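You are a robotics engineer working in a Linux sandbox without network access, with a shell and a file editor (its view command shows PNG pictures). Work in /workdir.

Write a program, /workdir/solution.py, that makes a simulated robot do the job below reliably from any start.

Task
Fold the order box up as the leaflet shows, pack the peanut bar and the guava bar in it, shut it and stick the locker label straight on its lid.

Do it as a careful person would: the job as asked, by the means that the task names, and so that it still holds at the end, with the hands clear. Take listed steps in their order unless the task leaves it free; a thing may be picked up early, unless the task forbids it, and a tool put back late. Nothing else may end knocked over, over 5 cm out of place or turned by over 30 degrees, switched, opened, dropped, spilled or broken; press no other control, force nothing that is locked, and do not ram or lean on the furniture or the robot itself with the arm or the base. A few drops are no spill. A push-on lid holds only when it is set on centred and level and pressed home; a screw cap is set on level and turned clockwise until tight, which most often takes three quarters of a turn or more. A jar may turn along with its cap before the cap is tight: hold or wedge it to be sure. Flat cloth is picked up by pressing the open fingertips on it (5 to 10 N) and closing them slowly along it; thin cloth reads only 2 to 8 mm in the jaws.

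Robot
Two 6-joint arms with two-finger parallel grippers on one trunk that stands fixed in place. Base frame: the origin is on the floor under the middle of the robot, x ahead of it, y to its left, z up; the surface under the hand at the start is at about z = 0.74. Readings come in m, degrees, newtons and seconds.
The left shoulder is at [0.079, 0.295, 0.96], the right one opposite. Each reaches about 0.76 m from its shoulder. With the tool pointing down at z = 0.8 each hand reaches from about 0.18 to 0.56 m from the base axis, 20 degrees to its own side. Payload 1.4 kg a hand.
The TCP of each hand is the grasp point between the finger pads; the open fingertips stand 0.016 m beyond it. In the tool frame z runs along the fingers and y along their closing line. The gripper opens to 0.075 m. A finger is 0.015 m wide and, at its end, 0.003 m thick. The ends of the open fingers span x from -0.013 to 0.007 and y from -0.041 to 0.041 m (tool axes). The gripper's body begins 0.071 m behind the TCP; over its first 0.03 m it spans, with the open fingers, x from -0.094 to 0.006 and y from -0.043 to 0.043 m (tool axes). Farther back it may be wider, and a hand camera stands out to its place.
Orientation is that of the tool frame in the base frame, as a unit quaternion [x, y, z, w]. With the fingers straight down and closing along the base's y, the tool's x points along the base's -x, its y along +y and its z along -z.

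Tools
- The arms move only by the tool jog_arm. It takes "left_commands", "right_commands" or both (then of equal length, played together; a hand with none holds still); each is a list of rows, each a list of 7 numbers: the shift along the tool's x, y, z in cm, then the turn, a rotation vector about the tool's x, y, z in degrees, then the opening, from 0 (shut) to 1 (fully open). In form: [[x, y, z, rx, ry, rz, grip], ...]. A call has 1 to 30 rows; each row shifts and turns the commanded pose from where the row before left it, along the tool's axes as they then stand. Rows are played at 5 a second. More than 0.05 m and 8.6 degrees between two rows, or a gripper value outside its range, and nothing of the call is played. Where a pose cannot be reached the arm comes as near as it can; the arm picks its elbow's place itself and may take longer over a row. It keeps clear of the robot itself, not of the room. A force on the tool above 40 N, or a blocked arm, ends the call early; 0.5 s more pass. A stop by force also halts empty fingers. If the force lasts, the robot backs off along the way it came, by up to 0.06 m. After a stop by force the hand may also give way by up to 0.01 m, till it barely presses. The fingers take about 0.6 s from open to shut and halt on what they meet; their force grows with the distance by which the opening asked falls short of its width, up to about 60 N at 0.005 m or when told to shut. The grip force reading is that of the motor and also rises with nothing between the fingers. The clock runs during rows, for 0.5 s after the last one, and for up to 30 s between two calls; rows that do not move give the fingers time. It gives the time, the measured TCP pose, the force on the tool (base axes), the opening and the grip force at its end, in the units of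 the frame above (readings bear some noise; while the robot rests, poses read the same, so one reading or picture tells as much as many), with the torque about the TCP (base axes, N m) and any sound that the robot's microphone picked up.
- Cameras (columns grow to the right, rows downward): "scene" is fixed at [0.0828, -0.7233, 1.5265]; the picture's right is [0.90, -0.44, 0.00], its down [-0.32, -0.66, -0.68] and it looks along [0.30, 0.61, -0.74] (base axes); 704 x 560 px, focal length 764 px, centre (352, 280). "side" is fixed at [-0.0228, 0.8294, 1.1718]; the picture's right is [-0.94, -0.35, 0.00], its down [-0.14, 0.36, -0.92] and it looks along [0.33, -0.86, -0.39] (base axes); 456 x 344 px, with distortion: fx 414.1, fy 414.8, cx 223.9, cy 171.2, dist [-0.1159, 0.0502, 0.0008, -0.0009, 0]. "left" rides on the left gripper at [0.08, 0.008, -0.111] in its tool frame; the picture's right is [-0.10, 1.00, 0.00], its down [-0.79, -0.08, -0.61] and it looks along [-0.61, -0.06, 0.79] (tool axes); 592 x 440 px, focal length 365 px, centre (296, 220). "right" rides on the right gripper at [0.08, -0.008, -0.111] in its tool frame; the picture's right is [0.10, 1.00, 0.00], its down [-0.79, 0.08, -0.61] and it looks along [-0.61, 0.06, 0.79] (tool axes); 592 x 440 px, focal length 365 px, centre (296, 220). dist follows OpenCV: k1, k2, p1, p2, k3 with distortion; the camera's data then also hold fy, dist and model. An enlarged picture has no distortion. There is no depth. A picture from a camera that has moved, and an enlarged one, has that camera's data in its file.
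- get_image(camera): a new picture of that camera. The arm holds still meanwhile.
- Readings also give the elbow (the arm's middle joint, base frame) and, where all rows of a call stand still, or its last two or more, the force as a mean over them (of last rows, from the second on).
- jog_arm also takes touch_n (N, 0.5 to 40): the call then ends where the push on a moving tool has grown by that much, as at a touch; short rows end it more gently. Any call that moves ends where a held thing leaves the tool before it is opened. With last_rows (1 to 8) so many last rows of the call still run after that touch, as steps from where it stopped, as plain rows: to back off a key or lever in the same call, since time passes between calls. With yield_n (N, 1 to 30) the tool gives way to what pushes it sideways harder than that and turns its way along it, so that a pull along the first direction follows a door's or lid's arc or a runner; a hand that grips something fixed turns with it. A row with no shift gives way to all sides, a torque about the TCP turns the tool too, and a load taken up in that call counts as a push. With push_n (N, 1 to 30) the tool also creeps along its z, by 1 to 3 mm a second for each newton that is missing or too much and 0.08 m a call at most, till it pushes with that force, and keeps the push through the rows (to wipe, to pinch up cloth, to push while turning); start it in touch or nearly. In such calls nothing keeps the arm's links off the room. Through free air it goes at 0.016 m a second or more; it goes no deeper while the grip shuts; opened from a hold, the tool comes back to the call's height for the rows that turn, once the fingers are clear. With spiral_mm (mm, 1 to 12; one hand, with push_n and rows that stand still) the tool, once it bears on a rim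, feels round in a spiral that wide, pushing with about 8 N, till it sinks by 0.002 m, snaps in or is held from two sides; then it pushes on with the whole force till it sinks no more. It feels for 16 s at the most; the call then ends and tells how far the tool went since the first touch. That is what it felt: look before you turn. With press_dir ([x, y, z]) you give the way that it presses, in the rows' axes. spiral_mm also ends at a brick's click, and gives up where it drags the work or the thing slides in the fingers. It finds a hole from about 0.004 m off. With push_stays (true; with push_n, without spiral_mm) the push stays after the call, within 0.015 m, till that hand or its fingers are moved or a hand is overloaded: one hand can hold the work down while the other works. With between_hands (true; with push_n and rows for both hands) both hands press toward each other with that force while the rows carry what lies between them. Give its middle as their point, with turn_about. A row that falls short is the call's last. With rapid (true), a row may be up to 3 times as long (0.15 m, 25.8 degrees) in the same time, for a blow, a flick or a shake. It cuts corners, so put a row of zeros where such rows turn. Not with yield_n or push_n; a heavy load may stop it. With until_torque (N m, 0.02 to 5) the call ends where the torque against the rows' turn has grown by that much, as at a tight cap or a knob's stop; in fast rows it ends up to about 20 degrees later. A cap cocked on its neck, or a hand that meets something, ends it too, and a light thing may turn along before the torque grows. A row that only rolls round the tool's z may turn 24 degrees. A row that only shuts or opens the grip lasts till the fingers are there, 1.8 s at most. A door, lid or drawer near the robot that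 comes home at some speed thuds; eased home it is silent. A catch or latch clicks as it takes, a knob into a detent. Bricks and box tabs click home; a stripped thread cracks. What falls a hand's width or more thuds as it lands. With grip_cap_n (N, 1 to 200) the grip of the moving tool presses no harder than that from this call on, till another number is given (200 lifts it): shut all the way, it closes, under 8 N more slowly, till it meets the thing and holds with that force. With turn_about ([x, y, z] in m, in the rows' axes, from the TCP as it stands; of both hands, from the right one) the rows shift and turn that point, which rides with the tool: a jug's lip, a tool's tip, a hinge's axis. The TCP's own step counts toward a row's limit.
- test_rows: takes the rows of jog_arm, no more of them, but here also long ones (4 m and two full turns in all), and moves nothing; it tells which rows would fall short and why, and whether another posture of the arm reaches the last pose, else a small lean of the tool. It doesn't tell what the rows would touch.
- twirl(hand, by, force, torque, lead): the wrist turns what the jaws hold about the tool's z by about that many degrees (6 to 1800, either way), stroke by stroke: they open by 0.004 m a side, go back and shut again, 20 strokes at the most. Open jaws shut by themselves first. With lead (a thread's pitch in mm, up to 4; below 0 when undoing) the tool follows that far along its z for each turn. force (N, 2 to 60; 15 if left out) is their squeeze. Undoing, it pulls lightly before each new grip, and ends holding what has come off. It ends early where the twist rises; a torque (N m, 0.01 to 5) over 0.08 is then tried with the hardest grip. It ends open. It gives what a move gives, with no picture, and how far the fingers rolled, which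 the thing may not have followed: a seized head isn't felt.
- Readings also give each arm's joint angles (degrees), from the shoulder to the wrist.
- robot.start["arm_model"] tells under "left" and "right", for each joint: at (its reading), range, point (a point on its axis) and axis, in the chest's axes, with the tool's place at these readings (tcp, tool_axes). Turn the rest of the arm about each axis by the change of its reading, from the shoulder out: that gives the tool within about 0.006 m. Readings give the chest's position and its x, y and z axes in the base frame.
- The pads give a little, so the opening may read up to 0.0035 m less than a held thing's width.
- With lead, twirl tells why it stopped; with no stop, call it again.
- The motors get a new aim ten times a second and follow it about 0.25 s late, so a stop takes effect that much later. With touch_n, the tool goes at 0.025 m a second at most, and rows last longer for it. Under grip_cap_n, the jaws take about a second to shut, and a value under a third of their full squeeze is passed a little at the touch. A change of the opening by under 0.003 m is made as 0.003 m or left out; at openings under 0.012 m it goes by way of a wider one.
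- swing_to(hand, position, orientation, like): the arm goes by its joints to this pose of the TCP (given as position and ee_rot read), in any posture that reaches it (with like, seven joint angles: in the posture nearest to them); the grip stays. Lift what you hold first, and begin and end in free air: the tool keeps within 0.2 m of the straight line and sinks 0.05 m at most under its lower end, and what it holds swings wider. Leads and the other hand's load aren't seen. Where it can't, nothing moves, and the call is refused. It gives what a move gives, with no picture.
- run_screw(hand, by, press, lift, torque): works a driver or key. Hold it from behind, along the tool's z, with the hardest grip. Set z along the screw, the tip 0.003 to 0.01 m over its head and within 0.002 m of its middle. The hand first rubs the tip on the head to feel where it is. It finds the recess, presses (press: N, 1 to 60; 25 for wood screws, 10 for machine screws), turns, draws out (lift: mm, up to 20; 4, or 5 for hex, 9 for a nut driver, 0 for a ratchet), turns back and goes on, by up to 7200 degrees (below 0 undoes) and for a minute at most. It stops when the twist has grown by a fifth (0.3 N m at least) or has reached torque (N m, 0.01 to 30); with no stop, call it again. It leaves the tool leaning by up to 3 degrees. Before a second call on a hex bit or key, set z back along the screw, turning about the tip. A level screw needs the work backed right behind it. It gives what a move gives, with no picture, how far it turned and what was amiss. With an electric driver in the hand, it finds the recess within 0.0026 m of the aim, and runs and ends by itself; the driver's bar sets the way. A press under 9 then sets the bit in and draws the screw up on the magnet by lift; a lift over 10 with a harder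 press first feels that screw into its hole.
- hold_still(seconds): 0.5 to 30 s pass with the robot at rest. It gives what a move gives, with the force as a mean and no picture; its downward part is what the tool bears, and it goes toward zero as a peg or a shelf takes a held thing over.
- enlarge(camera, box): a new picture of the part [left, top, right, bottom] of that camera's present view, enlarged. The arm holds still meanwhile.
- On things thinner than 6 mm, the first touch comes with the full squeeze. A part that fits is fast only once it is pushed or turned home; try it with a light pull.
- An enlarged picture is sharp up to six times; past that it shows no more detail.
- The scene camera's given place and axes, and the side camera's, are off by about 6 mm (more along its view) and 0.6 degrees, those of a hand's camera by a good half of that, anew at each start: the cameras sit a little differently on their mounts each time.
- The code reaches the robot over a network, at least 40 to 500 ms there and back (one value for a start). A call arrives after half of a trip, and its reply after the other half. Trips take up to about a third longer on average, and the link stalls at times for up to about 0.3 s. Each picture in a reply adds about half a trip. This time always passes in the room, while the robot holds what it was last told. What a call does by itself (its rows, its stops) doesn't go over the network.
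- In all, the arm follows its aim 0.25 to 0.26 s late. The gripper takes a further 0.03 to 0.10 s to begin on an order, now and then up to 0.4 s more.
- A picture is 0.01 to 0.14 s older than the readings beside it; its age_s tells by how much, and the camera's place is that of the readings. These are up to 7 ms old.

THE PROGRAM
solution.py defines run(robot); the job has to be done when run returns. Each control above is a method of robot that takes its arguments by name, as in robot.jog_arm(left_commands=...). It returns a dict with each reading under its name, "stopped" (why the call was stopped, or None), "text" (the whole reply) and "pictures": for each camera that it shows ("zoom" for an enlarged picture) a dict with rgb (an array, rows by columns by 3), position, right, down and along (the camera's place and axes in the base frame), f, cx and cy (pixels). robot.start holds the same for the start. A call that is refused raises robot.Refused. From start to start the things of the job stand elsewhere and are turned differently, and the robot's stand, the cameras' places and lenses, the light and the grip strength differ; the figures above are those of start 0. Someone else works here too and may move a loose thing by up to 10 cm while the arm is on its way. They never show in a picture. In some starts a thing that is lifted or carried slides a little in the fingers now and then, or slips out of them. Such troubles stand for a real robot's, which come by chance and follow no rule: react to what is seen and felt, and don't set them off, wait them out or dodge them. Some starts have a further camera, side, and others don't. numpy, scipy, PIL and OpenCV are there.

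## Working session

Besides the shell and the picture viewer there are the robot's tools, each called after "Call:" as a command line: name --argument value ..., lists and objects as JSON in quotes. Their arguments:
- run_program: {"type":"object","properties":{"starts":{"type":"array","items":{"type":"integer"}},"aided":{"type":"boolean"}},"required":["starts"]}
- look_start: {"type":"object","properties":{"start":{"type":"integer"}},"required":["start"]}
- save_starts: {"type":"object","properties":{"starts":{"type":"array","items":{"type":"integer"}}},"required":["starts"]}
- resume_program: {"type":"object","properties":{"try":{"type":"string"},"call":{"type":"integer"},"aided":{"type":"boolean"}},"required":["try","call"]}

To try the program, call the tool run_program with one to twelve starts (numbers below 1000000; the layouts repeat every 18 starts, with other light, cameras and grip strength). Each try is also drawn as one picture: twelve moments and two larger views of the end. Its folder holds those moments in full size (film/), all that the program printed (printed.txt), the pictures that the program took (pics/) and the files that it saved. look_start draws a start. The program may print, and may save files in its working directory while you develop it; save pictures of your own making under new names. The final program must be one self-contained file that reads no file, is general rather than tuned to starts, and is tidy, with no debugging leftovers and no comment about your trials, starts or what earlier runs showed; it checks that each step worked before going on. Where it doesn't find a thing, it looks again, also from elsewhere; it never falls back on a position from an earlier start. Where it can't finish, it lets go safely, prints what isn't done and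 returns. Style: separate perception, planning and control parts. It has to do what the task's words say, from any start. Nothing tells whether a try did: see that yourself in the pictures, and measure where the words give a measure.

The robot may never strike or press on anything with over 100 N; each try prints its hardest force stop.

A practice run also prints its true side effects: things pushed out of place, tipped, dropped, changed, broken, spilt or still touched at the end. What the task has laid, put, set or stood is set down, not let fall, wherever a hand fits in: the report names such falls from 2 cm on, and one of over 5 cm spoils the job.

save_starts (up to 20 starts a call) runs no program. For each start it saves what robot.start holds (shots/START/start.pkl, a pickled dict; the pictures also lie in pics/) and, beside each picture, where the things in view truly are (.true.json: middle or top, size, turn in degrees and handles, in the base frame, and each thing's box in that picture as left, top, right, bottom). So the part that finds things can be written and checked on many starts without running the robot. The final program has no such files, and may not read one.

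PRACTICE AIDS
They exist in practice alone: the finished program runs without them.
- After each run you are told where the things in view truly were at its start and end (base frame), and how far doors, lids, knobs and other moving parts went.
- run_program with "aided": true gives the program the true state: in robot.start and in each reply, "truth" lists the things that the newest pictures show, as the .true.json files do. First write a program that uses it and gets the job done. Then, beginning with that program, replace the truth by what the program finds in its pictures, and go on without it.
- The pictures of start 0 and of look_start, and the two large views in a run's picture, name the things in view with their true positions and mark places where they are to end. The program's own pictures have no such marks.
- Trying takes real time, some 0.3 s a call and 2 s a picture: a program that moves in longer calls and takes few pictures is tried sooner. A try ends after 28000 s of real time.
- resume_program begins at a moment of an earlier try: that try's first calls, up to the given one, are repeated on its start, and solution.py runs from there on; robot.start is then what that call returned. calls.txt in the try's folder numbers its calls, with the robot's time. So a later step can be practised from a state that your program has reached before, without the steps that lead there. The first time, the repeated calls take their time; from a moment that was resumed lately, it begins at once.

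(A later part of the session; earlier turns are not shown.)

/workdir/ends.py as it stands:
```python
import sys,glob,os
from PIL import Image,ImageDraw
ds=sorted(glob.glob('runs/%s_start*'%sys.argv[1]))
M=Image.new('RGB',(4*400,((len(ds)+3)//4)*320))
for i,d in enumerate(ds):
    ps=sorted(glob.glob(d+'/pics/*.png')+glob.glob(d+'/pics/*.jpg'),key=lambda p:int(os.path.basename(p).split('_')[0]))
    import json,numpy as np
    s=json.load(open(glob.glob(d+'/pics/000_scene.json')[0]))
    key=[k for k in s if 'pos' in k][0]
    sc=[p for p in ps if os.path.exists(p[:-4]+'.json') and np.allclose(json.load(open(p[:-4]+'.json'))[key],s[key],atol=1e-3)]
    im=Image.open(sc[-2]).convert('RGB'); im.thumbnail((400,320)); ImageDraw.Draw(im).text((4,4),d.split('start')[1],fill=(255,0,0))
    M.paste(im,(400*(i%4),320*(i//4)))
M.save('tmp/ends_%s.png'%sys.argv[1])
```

View /workdir/tmp/ends_144.png

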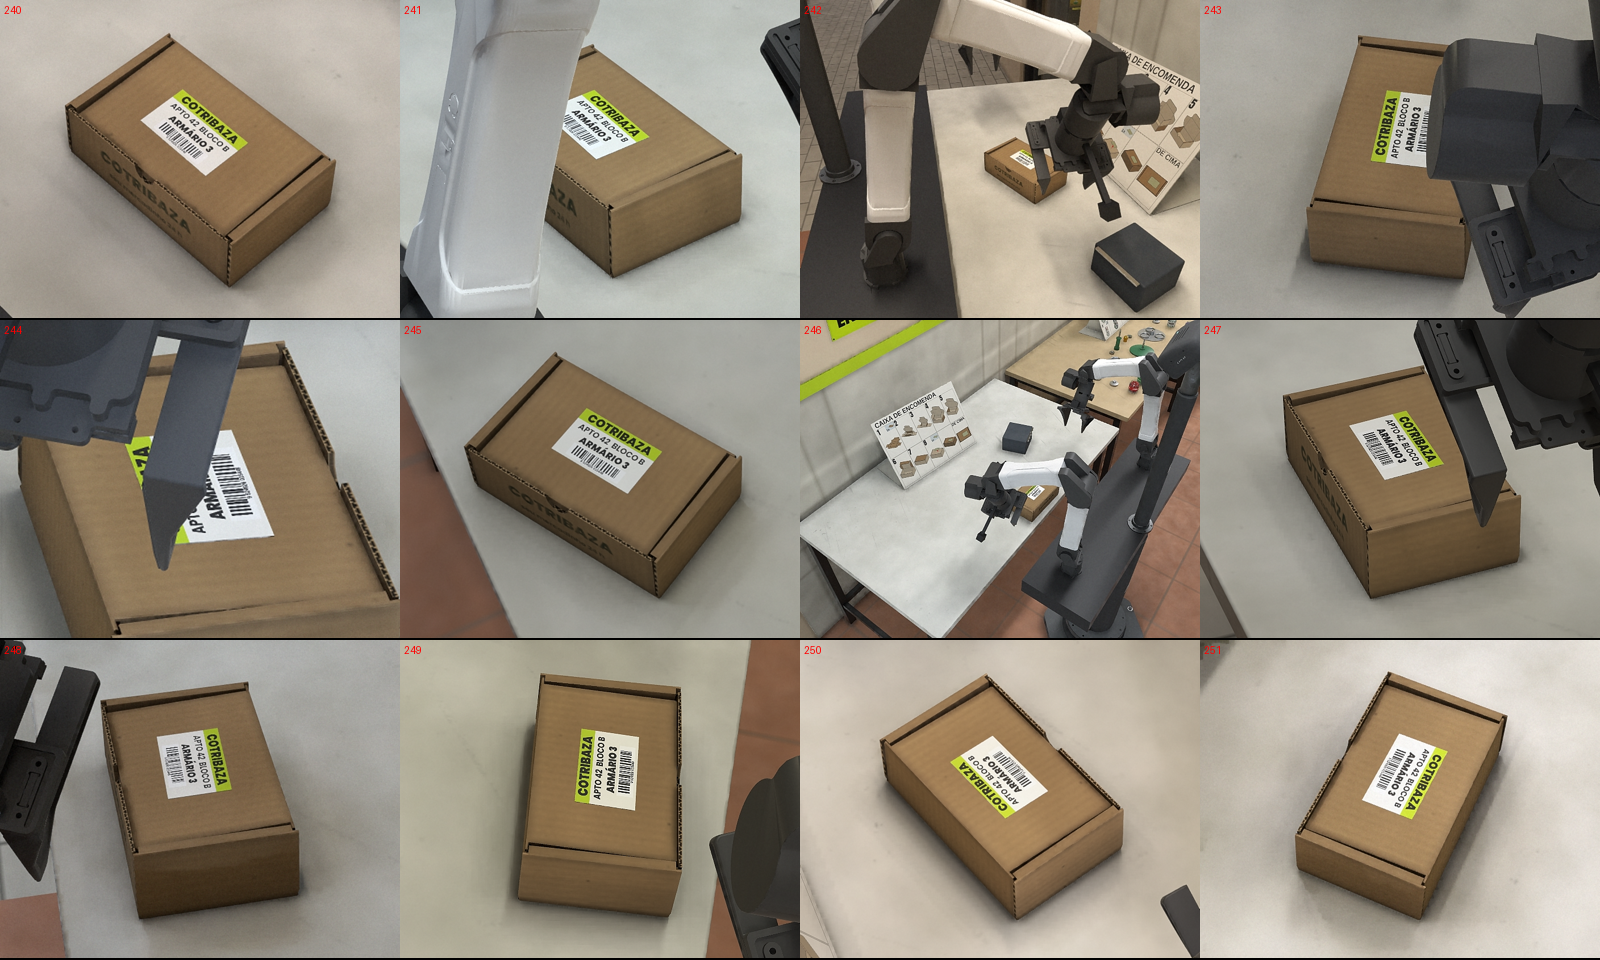

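Call:
run_program --starts '[252,253,254,255,256,257]'

```text
start 252: the program ran to its end; ended at 1319 s after 768 calls; force stops 0; side effects: none; picture: runs/145_start252/film.png
truly, at the start (base frame, m): order box middle [0.346, 0.009, 0.741], turned -71.0 degrees; peanut bar middle [0.411, 0.255, 0.748], turned 12.0 degrees; order box inside top [0.35, 0.01, 0.743], turned -71.0 degrees; guava bar middle [0.297, 0.344, 0.748], turned -157.0 degrees; locker label middle [0.269, -0.398, 0.815], turned -74.0 degrees; order box right front ear middle [0.303, -0.127, 0.741], turned to -0.0 degrees (shut 90.0, open 0.0); order box left back ear middle [0.389, 0.144, 0.741], turned to 0.0 degrees (shut 90.0, open 0.0); order box left wall top middle [0.296, 0.155, 0.741], turned to 0.0 degrees (shut 90.0, open 0.0); order box left outer wall middle [0.306, 0.124, 0.741], turned to -0.0 degrees (shut 90.0, open 0.0); order box left inner wall middle [0.286, 0.185, 0.741], turned to 0.0 degrees (shut 90.0, open 0.0); order box right outer wall middle [0.386, -0.107, 0.741], turned to -0.0 degrees (shut 90.0, open 0.0); order box front wall middle [0.265, -0.019, 0.741], turned to 0.0 degrees (shut 90.0, open 0.0); order box right wall top middle [0.396, -0.138, 0.741], turned to 0.0 degrees (shut 90.0, open 0.0); order box left lid wing middle [0.474, 0.161, 0.741], turned to 0.0 degrees (shut 90.0, open 0.0); order box right inner wall middle [0.406, -0.168, 0.741], turned to 0.0 degrees (shut 90.0, open 0.0); order box left front ear middle [0.229, 0.09, 0.741], turned to -0.0 degrees (shut 90.0, open 0.0)
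truly, at the end (base frame, m): order box middle [0.383, 0.031, 0.741], turned -76.0 degrees; peanut bar middle [0.391, 0.0, 0.751], turned 104.0 degrees; order box inside top [0.387, 0.032, 0.743], turned -76.0 degrees; guava bar middle [0.375, 0.063, 0.751], turned -76.0 degrees; locker label middle [0.383, 0.03, 0.799], turned -75.0 degrees; label feeder middle [0.326, -0.382, 0.777], turned -74.0 degrees; order box right wall top middle [0.406, -0.057, 0.8], turned to 89.0 degrees (shut 90.0, open 0.0); order box right front ear middle [0.375, -0.064, 0.769], turned to 89.5 degrees (shut 90.0, open 0.0); order box left wall top middle [0.361, 0.118, 0.8], turned to 89.8 degrees (shut 90.0, open 0.0); order box right outer wall middle [0.407, -0.06, 0.771], turned to 89.5 degrees (shut 90.0, open 0.0); order box right inner wall middle [0.405, -0.053, 0.771], turned to 90.3 degrees (shut 90.0, open 0.0); order box right lid wing middle [0.404, -0.046, 0.776], turned to 95.8 degrees (shut 90.0, open 0.0); order box left front ear middle [0.33, 0.11, 0.769], turned to 89.5 degrees (shut 90.0, open 0.0); order box left outer wall middle [0.36, 0.121, 0.771], turned to 89.5 degrees (shut 90.0, open 0.0); order box right back ear middle [0.436, -0.049, 0.769], turned to 89.5 degrees (shut 90.0, open 0.0); order box left inner wall middle [0.362, 0.114, 0.771], turned to 89.5 degrees (shut 90.0, open 0.0)
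truly, parts that move: order box right front ear turns from 90 (shut) to 0 (open) degrees: -0 at the start, -28.8 to 155.1 on the way, 89.5 at the end; order box left back ear turns from 90 (shut) to 0 (open) degrees: 0 at the start, -27.8 to 149.9 on the way, 89.5 at the end; order box left wall top turns from 90 (shut) to 0 (open) degrees: 0 at the start, -0.2 to 98.9 on the way, 89.8 at the end; order box left outer wall turns from 90 (shut) to 0 (open) degrees: -0 at the start, -0 to 90.5 on the way, 89.5 at the end; order box left inner wall turns from 90 (shut) to 0 (open) degrees: 0 at the start, 0 to 99.5 on the way, 89.5 at the end; order box right outer wall turns from 90 (shut) to 0 (open) degrees: -0 at the start, -0.1 to 90.4 on the way, 89.5 at the end; order box front wall turns from 90 (shut) to 0 (open) degrees: 0 at the start, 0 to 147.1 on the way, 89.3 at the end; order box right wall top turns from 90 (shut) to 0 (open) degrees: 0 at the start, -0.2 to 95.4 on the way, 89 at the end

start 253: the program ran to its end; ended at 1402 s after 897 calls; force stops 2, the hardest at 41 N; side effects: none; picture: runs/145_start253/film.png
truly, at the start (base frame, m): order box middle [0.265, 0.152, 0.741], turned -100.0 degrees; peanut bar middle [0.433, 0.394, 0.748], turned -55.0 degrees; order box inside top [0.269, 0.151, 0.743], turned -100.0 degrees; guava bar middle [0.231, 0.493, 0.748], turned -31.0 degrees; locker label middle [0.44, -0.245, 0.815], turned -91.0 degrees; order box left inner wall middle [0.299, 0.336, 0.741], turned to 0.0 degrees (shut 90.0, open 0.0); order box right outer wall middle [0.243, 0.032, 0.741], turned to -0.0 degrees (shut 90.0, open 0.0); order box right wall top middle [0.237, 0.0, 0.741], turned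 to 0.0 degrees (shut 90.0, open 0.0); order box left wall top middle [0.293, 0.304, 0.741], turned to 0.0 degrees (shut 90.0, open 0.0); order box right back ear middle [0.327, 0.024, 0.741], turned to 0.0 degrees (shut 90.0, open 0.0); order box right front ear middle [0.162, 0.054, 0.741], turned to -0.0 degrees (shut 90.0, open 0.0); order box right inner wall middle [0.232, -0.031, 0.741], turned to 0.0 degrees (shut 90.0, open 0.0); order box left outer wall middle [0.287, 0.273, 0.741], turned to -0.0 degrees (shut 90.0, open 0.0); order box back wall middle [0.35, 0.137, 0.741], turned to -0.0 degrees (shut 90.0, open 0.0); order box left front ear middle [0.203, 0.28, 0.741], turned to -0.0 degrees (shut 90.0, open 0.0); order box front wall middle [0.181, 0.167, 0.741], turned to 0.0 degrees (shut 90.0, open 0.0)
truly, at the end (base frame, m): order box middle [0.378, 0.109, 0.741], turned -90.0 degrees; peanut bar middle [0.38, 0.076, 0.751], turned -90.0 degrees; order box inside top [0.382, 0.109, 0.743], turned -90.0 degrees; guava bar middle [0.38, 0.141, 0.751], turned -90.0 degrees; locker label middle [0.376, 0.108, 0.799], turned -91.0 degrees; order box left wall top middle [0.377, 0.199, 0.8], turned to 89.4 degrees (shut 90.0, open 0.0); order box left front ear middle [0.345, 0.198, 0.77], turned to 89.5 degrees (shut 90.0, open 0.0); order box left outer wall middle [0.377, 0.202, 0.771], turned to 89.5 degrees (shut 90.0, open 0.0); label feeder middle [0.5, -0.246, 0.777], turned -91.0 degrees; order box left lid wing middle [0.378, 0.188, 0.776], turned to 96.6 degrees (shut 90.0, open 0.0); order box left inner wall middle [0.377, 0.195, 0.771], turned to 89.9 degrees (shut 90.0, open 0.0); order box left back ear middle [0.408, 0.199, 0.769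], turned to 89.5 degrees (shut 90.0, open 0.0); order box front wall middle [0.321, 0.108, 0.77], turned to 89.2 degrees (shut 90.0, open 0.0); order box tuck flap middle [0.324, 0.108, 0.769], turned to 88.3 degrees (shut 90.0, open 0.0); order box lid middle [0.378, 0.109, 0.797], turned to 91.2 degrees (shut 90.0, open 0.0); order box right wall top middle [0.379, 0.018, 0.8], turned to 88.7 degrees (shut 90.0, open 0.0)
truly, parts that move: order box left inner wall turns from 90 (shut) to 0 (open) degrees: 0 at the start, 0 to 104.5 on the way, 89.9 at the end; order box right outer wall turns from 90 (shut) to 0 (open) degrees: -0 at the start, -0 to 90.4 on the way, 89.5 at the end; order box right wall top turns from 90 (shut) to 0 (open) degrees: 0 at the start, -0.1 to 98.2 on the way, 88.7 at the end; order box left wall top turns from 90 (shut) to 0 (open) degrees: 0 at the start, -0.2 to 92.5 on the way, 89.4 at the end; order box right back ear turns from 90 (shut) to 0 (open) degrees: 0 at the start, -45.9 to 148.5 on the way, 89.5 at the end; order box right front ear turns from 90 (shut) to 0 (open) degrees: -0 at the start, -41 to 152.4 on the way, 89.5 at the end; order box right inner wall turns from 90 (shut) to 0 (open) degrees: 0 at the start, 0 to 108.5 on the way, 90.6 at the end; order box left outer wall turns from 90 (shut) to 0 (open) degrees: -0 at the start, -0 to 90.5 on the way, 89.5 at the end

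start 254: the program ran to its end; ended at 1490 s after 826 calls; force stops 1, the hardest at 40 N; side effects: none; picture: runs/145_start254/film.png
truly, at the start (base frame, m): order box middle [0.505, -0.015, 0.741], turned 50.0 degrees; peanut bar middle [0.351, 0.287, 0.748], turned -108.0 degrees; order box inside top [0.502, -0.013, 0.743], turned 50.0 degrees; guava bar middle [0.509, 0.317, 0.748], turned 155.0 degrees; locker label middle [0.495, -0.291, 0.815], turned -90.0 degrees; order box tuck flap middle [0.314, 0.146, 0.741], turned to -0.0 degrees (shut 90.0, open 0.0); order box left back ear middle [0.367, -0.049, 0.741], turned to 0.0 degrees (shut 90.0, open 0.0); order box lid middle [0.376, 0.094, 0.741], turned to -0.0 degrees (shut 90.0, open 0.0); order box right lid wing middle [0.441, 0.174, 0.741], turned to 0.0 degrees (shut 90.0, open 0.0); order box left inner wall middle [0.385, -0.158, 0.741], turned to 0.0 degrees (shut 90.0, open 0.0); order box left wall top middle [0.405, -0.134, 0.741], turned to 0.0 degrees (shut 90.0, open 0.0); order box left lid wing middle [0.308, 0.016, 0.741], turned to 0.0 degrees (shut 90.0, open 0.0); order box left outer wall middle [0.426, -0.109, 0.741], turned to -0.0 degrees (shut 90.0, open 0.0); order box back wall middle [0.44, 0.04, 0.741], turned to -0.0 degrees (shut 90.0, open 0.0); order box right back ear middle [0.515, 0.127, 0.741], turned to 0.0 degrees (shut 90.0, open 0.0); order box left front ear middle [0.495, -0.157, 0.741], turned to -0.0 degrees (shut 90.0, open 0.0)
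truly, at the end (base frame, m): order box middle [0.385, 0.064, 0.741], turned -90.0 degrees; peanut bar middle [0.386, 0.03, 0.751], turned -91.0 degrees; order box inside top [0.389, 0.064, 0.743], turned -90.0 degrees; guava bar middle [0.392, 0.094, 0.751], turned 89.0 degrees; locker label middle [0.384, 0.063, 0.799], turned -92.0 degrees; order box left wall top middle [0.385, 0.154, 0.8], turned to 90.2 degrees (shut 90.0, open 0.0); order box left front ear middle [0.353, 0.154, 0.769], turned to 89.5 degrees (shut 90.0, open 0.0); order box left outer wall middle [0.385, 0.157, 0.771], turned to 89.5 degrees (shut 90.0, open 0.0); label feeder middle [0.555, -0.291, 0.777], turned -90.0 degrees; order box left inner wall middle [0.385, 0.15, 0.771], turned to 89.1 degrees (shut 90.0, open 0.0); order box left lid wing middle [0.385, 0.145, 0.776], turned to 93.1 degrees (shut 90.0, open 0.0); order box left back ear middle [0.416, 0.154, 0.769], turned to 89.5 degrees (shut 90.0, open 0.0); order box right wall top middle [0.384, -0.026, 0.8], turned to 89.6 degrees (shut 90.0, open 0.0); order box right outer wall middle [0.384, -0.03, 0.771], turned to 89.5 degrees (shut 90.0, open 0.0); order box right front ear middle [0.352, -0.026, 0.769], turned to 89.5 degrees (shut 90.0, open 0.0); order box right inner wall middle [0.384, -0.023, 0.771], turned to 89.7 degrees (shut 90.0, open 0.0)
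truly, parts that move: order box tuck flap turns from 90 (shut) to 0 (open) degrees: -0 at the start, -0 to 134.1 on the way, 88.3 at the end; order box left back ear turns from 90 (shut) to 0 (open) degrees: 0 at the start, -27.8 to 147.7 on the way, 89.5 at the end; order box lid turns from 90 (shut) to 0 (open) degrees: -0 at the start, -3.5 to 91.3 on the way, 91.3 at the end; order box right lid wing turns from 90 (shut) to 0 (open) degrees: 0 at the start, 0 to 161.4 on the way, 96.4 at the end; order box left inner wall turns from 90 (shut) to 0 (open) degrees: 0 at the start, 0 to 109.9 on the way, 89.1 at the end; order box left wall top turns from 90 (shut) to 0 (open) degrees: 0 at the start, -0.2 to 97.9 on the way, 90.2 at the end; order box left lid wing turns from 90 (shut) to 0 (open) degrees: 0 at the start, 0 to 157.5 on the way, 93.1 at the end; order box left outer wall turns from 90 (shut) to 0 (open) degrees: -0 at the start, -0 to 90.4 on the way, 89.5 at the end

start 255: the program ran to its end; ended at 1604 s after 841 calls; force stops 1, the hardest at 40 N; side effects: none; picture: runs/145_start255/film.png
truly, at the start (base frame, m): order box middle [0.367, 0.088, 0.741], turned -108.0 degrees; peanut bar middle [0.354, 0.493, 0.748], turned 53.0 degrees; order box inside top [0.371, 0.087, 0.743], turned -108.0 degrees; guava bar middle [0.563, 0.324, 0.748], turned -10.0 degrees; locker label middle [0.464, -0.288, 0.815], turned -52.0 degrees; order box right front ear middle [0.252, 0.004, 0.741], turned to -0.0 degrees (shut 90.0, open 0.0); order box right wall top middle [0.32, -0.06, 0.741], turned to 0.0 degrees (shut 90.0, open 0.0); order box right outer wall middle [0.33, -0.029, 0.741], turned to -0.0 degrees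 (shut 90.0, open 0.0); order box right inner wall middle [0.31, -0.09, 0.741], turned to 0.0 degrees (shut 90.0, open 0.0); order box right back ear middle [0.412, -0.047, 0.741], turned to 0.0 degrees (shut 90.0, open 0.0); order box front wall middle [0.286, 0.114, 0.741], turned to 0.0 degrees (shut 90.0, open 0.0); order box left front ear middle [0.322, 0.223, 0.741], turned to -0.0 degrees (shut 90.0, open 0.0); order box back wall middle [0.449, 0.062, 0.741], turned to -0.0 degrees (shut 90.0, open 0.0); order box left wall top middle [0.415, 0.235, 0.741], turned to 0.0 degrees (shut 90.0, open 0.0); order box left outer wall middle [0.405, 0.204, 0.741], turned to -0.0 degrees (shut 90.0, open 0.0); order box left inner wall middle [0.424, 0.265, 0.741], turned to 0.0 degrees (shut 90.0, open 0.0)
truly, at the end (base frame, m): order box middle [0.385, 0.071, 0.741], turned -61.0 degrees; peanut bar middle [0.401, 0.043, 0.751], turned 119.0 degrees; order box inside top [0.388, 0.073, 0.743], turned -61.0 degrees; guava bar middle [0.367, 0.101, 0.751], turned -61.0 degrees; locker label middle [0.385, 0.073, 0.799], turned -61.0 degrees; label feeder middle [0.511, -0.251, 0.777], turned -52.0 degrees; order box left wall top middle [0.341, 0.15, 0.8], turned to 87.1 degrees (shut 90.0, open 0.0); order box left back ear middle [0.368, 0.165, 0.769], turned to 89.5 degrees (shut 90.0, open 0.0); order box left outer wall middle [0.339, 0.153, 0.771], turned to 89.5 degrees (shut 90.0, open 0.0); order box left inner wall middle [0.342, 0.147, 0.771], turned to 92.2 degrees (shut 90.0, open 0.0); order box left lid wing middle [0.346, 0.141, 0.776], turned to 96.8 degrees (shut 90.0, open 0.0); order box left front ear middle [0.313, 0.134, 0.77], turned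 to 89.5 degrees (shut 90.0, open 0.0); order box right wall top middle [0.429, -0.008, 0.8], turned to 89.5 degrees (shut 90.0, open 0.0); order box right front ear middle [0.401, -0.023, 0.77], turned to 89.5 degrees (shut 90.0, open 0.0); order box lid middle [0.385, 0.071, 0.797], turned to 91.2 degrees (shut 90.0, open 0.0); order box right outer wall middle [0.43, -0.01, 0.771], turned to 89.5 degrees (shut 90.0, open 0.0)
truly, parts that move: order box right front ear turns from 90 (shut) to 0 (open) degrees: -0 at the start, -29.7 to 154.7 on the way, 89.5 at the end; order box right wall top turns from 90 (shut) to 0 (open) degrees: 0 at the start, 0 to 95.1 on the way, 89.5 at the end; order box right outer wall turns from 90 (shut) to 0 (open) degrees: -0 at the start, -0 to 90.4 on the way, 89.5 at the end; order box right inner wall turns from 90 (shut) to 0 (open) degrees: 0 at the start, 0 to 109.2 on the way, 89.8 at the end; order box right back ear turns from 90 (shut) to 0 (open) degrees: 0 at the start, -29.4 to 152.4 on the way, 89.5 at the end; order box front wall turns from 90 (shut) to 0 (open) degrees: 0 at the start, 0 to 147.2 on the way, 89.2 at the end; order box left front ear turns from 90 (shut) to 0 (open) degrees: -0 at the start, -29.7 to 157.1 on the way, 89.5 at the end; order box back wall turns from 90 (shut) to 0 (open) degrees: -0 at the start, -0 to 148.5 on the way, 91.2 at the end

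start 256: the program ran to its end; ended at 1568 s after 842 calls; force stops 0; side effects: none; picture: runs/145_start256/film.png
truly, at the start (base frame, m): order box middle [0.365, 0.065, 0.741], turned -96.0 degrees; peanut bar middle [0.58, 0.353, 0.748], turned 123.0 degrees; order box inside top [0.369, 0.064, 0.743], turned -96.0 degrees; guava bar middle [0.319, 0.309, 0.748], turned 105.0 degrees; locker label middle [0.524, -0.265, 0.815], turned -123.0 degrees; order box right front ear middle [0.269, -0.04, 0.741], turned to -0.0 degrees (shut 90.0, open 0.0); order box right outer wall middle [0.352, -0.057, 0.741], turned to -0.0 degrees (shut 90.0, open 0.0); order box right wall top middle [0.348, -0.089, 0.741], turned to 0.0 degrees (shut 90.0, open 0.0); order box right inner wall middle [0.345, -0.121, 0.741], turned to 0.0 degrees (shut 90.0, open 0.0); order box front wall middle [0.281, 0.074, 0.741], turned to 0.0 degrees (shut 90.0, open 0.0); order box left front ear middle [0.294, 0.188, 0.741], turned to -0.0 degrees (shut 90.0, open 0.0); order box left inner wall middle [0.386, 0.25, 0.741], turned to 0.0 degrees (shut 90.0, open 0.0); order box left wall top middle [0.382, 0.219, 0.741], turned to 0.0 degrees (shut 90.0, open 0.0); order box left outer wall middle [0.379, 0.186, 0.741], turned to -0.0 degrees (shut 90.0, open 0.0); order box right back ear middle [0.436, -0.059, 0.741], turned to 0.0 degrees (shut 90.0, open 0.0); order box back wall middle [0.45, 0.055, 0.741], turned to -0.0 degrees (shut 90.0, open 0.0)
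truly, at the end (base frame, m): order box middle [0.381, 0.03, 0.741], turned -90.0 degrees; peanut bar middle [0.382, -0.002, 0.751], turned 90.0 degrees; order box inside top [0.385, 0.03, 0.743], turned -90.0 degrees; guava bar middle [0.382, 0.061, 0.751], turned 90.0 degrees; locker label middle [0.38, 0.03, 0.799], turned -91.0 degrees; order box left wall top middle [0.381, 0.12, 0.8], turned to 88.5 degrees (shut 90.0, open 0.0); order box left front ear middle [0.349, 0.12, 0.77], turned to 89.5 degrees (shut 90.0, open 0.0); order box left outer wall middle [0.381, 0.123, 0.771], turned to 89.5 degrees (shut 90.0, open 0.0); order box left inner wall middle [0.381, 0.116, 0.771], turned to 90.8 degrees (shut 90.0, open 0.0); order box left lid wing middle [0.381, 0.11, 0.776], turned to 95.3 degrees (shut 90.0, open 0.0); order box left back ear middle [0.412, 0.12, 0.769], turned to 89.5 degrees (shut 90.0, open 0.0); order box right wall top middle [0.382, -0.06, 0.8], turned to 89.3 degrees (shut 90.0, open 0.0); order box right front ear middle [0.35, -0.06, 0.77], turned to 89.5 degrees (shut 90.0, open 0.0); order box right outer wall middle [0.382, -0.064, 0.771], turned to 89.5 degrees (shut 90.0, open 0.0); order box right inner wall middle [0.382, -0.057, 0.771], turned to 90.0 degrees (shut 90.0, open 0.0); label feeder middle [0.575, -0.298, 0.777], turned -123.0 degrees
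truly, parts that move: order box right front ear turns from 90 (shut) to 0 (open) degrees: -0 at the start, -39.6 to 151.9 on the way, 89.5 at the end; order box right outer wall turns from 90 (shut) to 0 (open) degrees: -0 at the start, -0 to 90.4 on the way, 89.5 at the end; order box right wall top turns from 90 (shut) to 0 (open) degrees: 0 at the start, -0.2 to 99 on the way, 89.3 at the end; order box right inner wall turns from 90 (shut) to 0 (open) degrees: 0 at the start, 0 to 106.9 on the way, 90 at the end; order box front wall turns from 90 (shut) to 0 (open) degrees: 0 at the start, 0 to 149.5 on the way, 89.2 at the end; order box left front ear turns from 90 (shut) to 0 (open) degrees: -0 at the start, -39.6 to 156.6 on the way, 89.5 at the end; order box left inner wall turns from 90 (shut) to 0 (open) degrees: 0 at the start, 0 to 106.6 on the way, 90.8 at the end; order box left wall top turns from 90 (shut) to 0 (open) degrees: 0 at the start, -0.2 to 96.7 on the way, 88.5 at the end

start 257: the program ran to its end; ended at 1252 s after 776 calls; force stops 0; side effects: none; picture: runs/145_start257/film.png
truly, at the start (base frame, m): order box middle [0.343, 0.112, 0.741], turned -90.0 degrees; peanut bar middle [0.304, 0.381, 0.748], turned -28.0 degrees; order box inside top [0.347, 0.112, 0.743], turned -90.0 degrees; guava bar middle [0.4, 0.425, 0.748], turned -176.0 degrees; locker label middle [0.49, -0.283, 0.815], turned -78.0 degrees; order box right front ear middle [0.259, -0.003, 0.741], turned to -0.0 degrees (shut 90.0, open 0.0); order box left inner wall middle [0.341, 0.299, 0.741], turned to 0.0 degrees (shut 90.0, open 0.0); order box left wall top middle [0.341, 0.267, 0.741], turned to 0.0 degrees (shut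 90.0, open 0.0); order box right outer wall middle [0.344, -0.01, 0.741], turned to -0.0 degrees (shut 90.0, open 0.0); order box right wall top middle [0.344, -0.043, 0.741], turned to 0.0 degrees (shut 90.0, open 0.0); order box left outer wall middle [0.342, 0.235, 0.741], turned to -0.0 degrees (shut 90.0, open 0.0); order box front wall middle [0.257, 0.112, 0.741], turned to 0.0 degrees (shut 90.0, open 0.0); order box right inner wall middle [0.344, -0.074, 0.741], turned to 0.0 degrees (shut 90.0, open 0.0); order box left back ear middle [0.426, 0.228, 0.741], turned to 0.0 degrees (shut 90.0, open 0.0); order box left front ear middle [0.258, 0.226, 0.741], turned to -0.0 degrees (shut 90.0, open 0.0); order box right back ear middle [0.428, -0.002, 0.741], turned to 0.0 degrees (shut 90.0, open 0.0)
truly, at the end (base frame, m): order box middle [0.39, 0.068, 0.741], turned -89.0 degrees; peanut bar middle [0.39, 0.036, 0.751], turned -90.0 degrees; order box inside top [0.394, 0.069, 0.743], turned -89.0 degrees; guava bar middle [0.389, 0.101, 0.751], turned 90.0 degrees; locker label middle [0.39, 0.068, 0.799], turned -92.0 degrees; order box left wall top middle [0.389, 0.159, 0.8], turned to 90.0 degrees (shut 90.0, open 0.0); order box left front ear middle [0.357, 0.158, 0.77], turned to 89.5 degrees (shut 90.0, open 0.0); order box left outer wall middle [0.389, 0.162, 0.771], turned to 89.5 degrees (shut 90.0, open 0.0); order box left inner wall middle [0.389, 0.155, 0.771], turned to 89.3 degrees (shut 90.0, open 0.0); order box left lid wing middle [0.39, 0.148, 0.776], turned to 96.2 degrees (shut 90.0, open 0.0); order box left back ear middle [0.42, 0.159, 0.769], turned to 89.5 degrees (shut 90.0, open 0.0); order box right wall top middle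 [0.391, -0.022, 0.8], turned to 89.6 degrees (shut 90.0, open 0.0); order box right front ear middle [0.359, -0.022, 0.77], turned to 89.5 degrees (shut 90.0, open 0.0); label feeder middle [0.549, -0.271, 0.777], turned -78.0 degrees; order box right outer wall middle [0.391, -0.025, 0.771], turned to 89.5 degrees (shut 90.0, open 0.0); order box right inner wall middle [0.391, -0.018, 0.771], turned to 89.6 degrees (shut 90.0, open 0.0)
truly, parts that move: order box right front ear turns from 90 (shut) to 0 (open) degrees: -0 at the start, -35.6 to 153.7 on the way, 89.5 at the end; order box left inner wall turns from 90 (shut) to 0 (open) degrees: 0 at the start, 0 to 98.9 on the way, 89.3 at the end; order box left wall top turns from 90 (shut) to 0 (open) degrees: 0 at the start, -0.3 to 98.9 on the way, 90 at the end; order box right outer wall turns from 90 (shut) to 0 (open) degrees: -0 at the start, -0 to 90.4 on the way, 89.5 at the end; order box right wall top turns from 90 (shut) to 0 (open) degrees: 0 at the start, -0.1 to 98.5 on the way, 89.6 at the end; order box left outer wall turns from 90 (shut) to 0 (open) degrees: -0 at the start, -0 to 90.4 on the way, 89.5 at the end; order box front wall turns from 90 (shut) to 0 (open) degrees: 0 at the start, 0 to 148.6 on the way, 89.2 at the end; order box right inner wall turns from 90 (shut) to 0 (open) degrees: 0 at the start, 0 to 105.9 on the way, 89.6 at the end
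```

```bash
cd /workdir; cat runs/145_*/printed.txt | wc -c; python3 ends.py 145; md5sum solution.py runs/145_start257/solution.py
```

```text
0
b982b697cc5ea9d5ac77da4d3bf25dcb  solution.py
b982b697cc5ea9d5ac77da4d3bf25dcb  runs/145_start257/solution.py
```

View /workdir/tmp/ends_145.png

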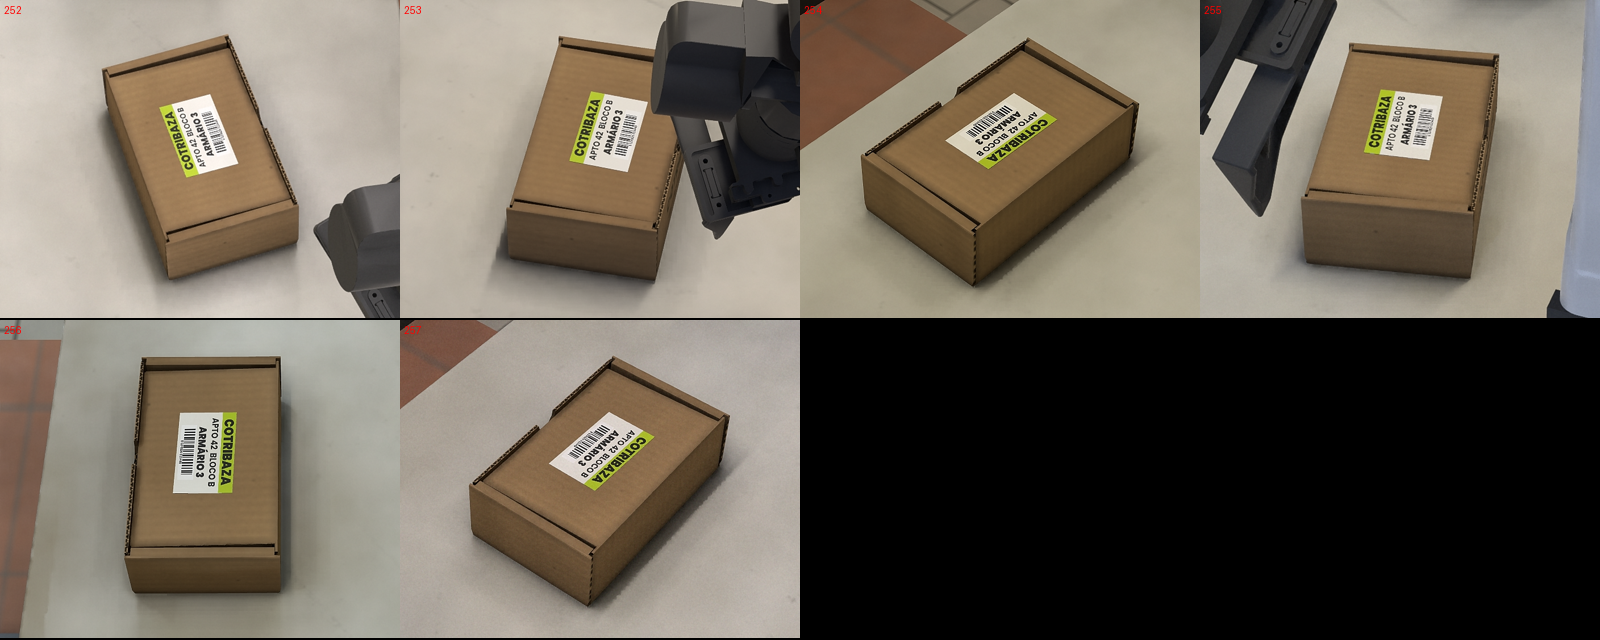

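```bash
cd /workdir && md5sum solution.py runs/14[45]_*/solution.py | cut -d' ' -f1 | sort | uniq -c && python3 -m py_compile solution.py && echo compiles && cat runs/14[45]_*/printed.txt | wc -c
```

```text
     19 b982b697cc5ea9d5ac77da4d3bf25dcb
compiles
0
```

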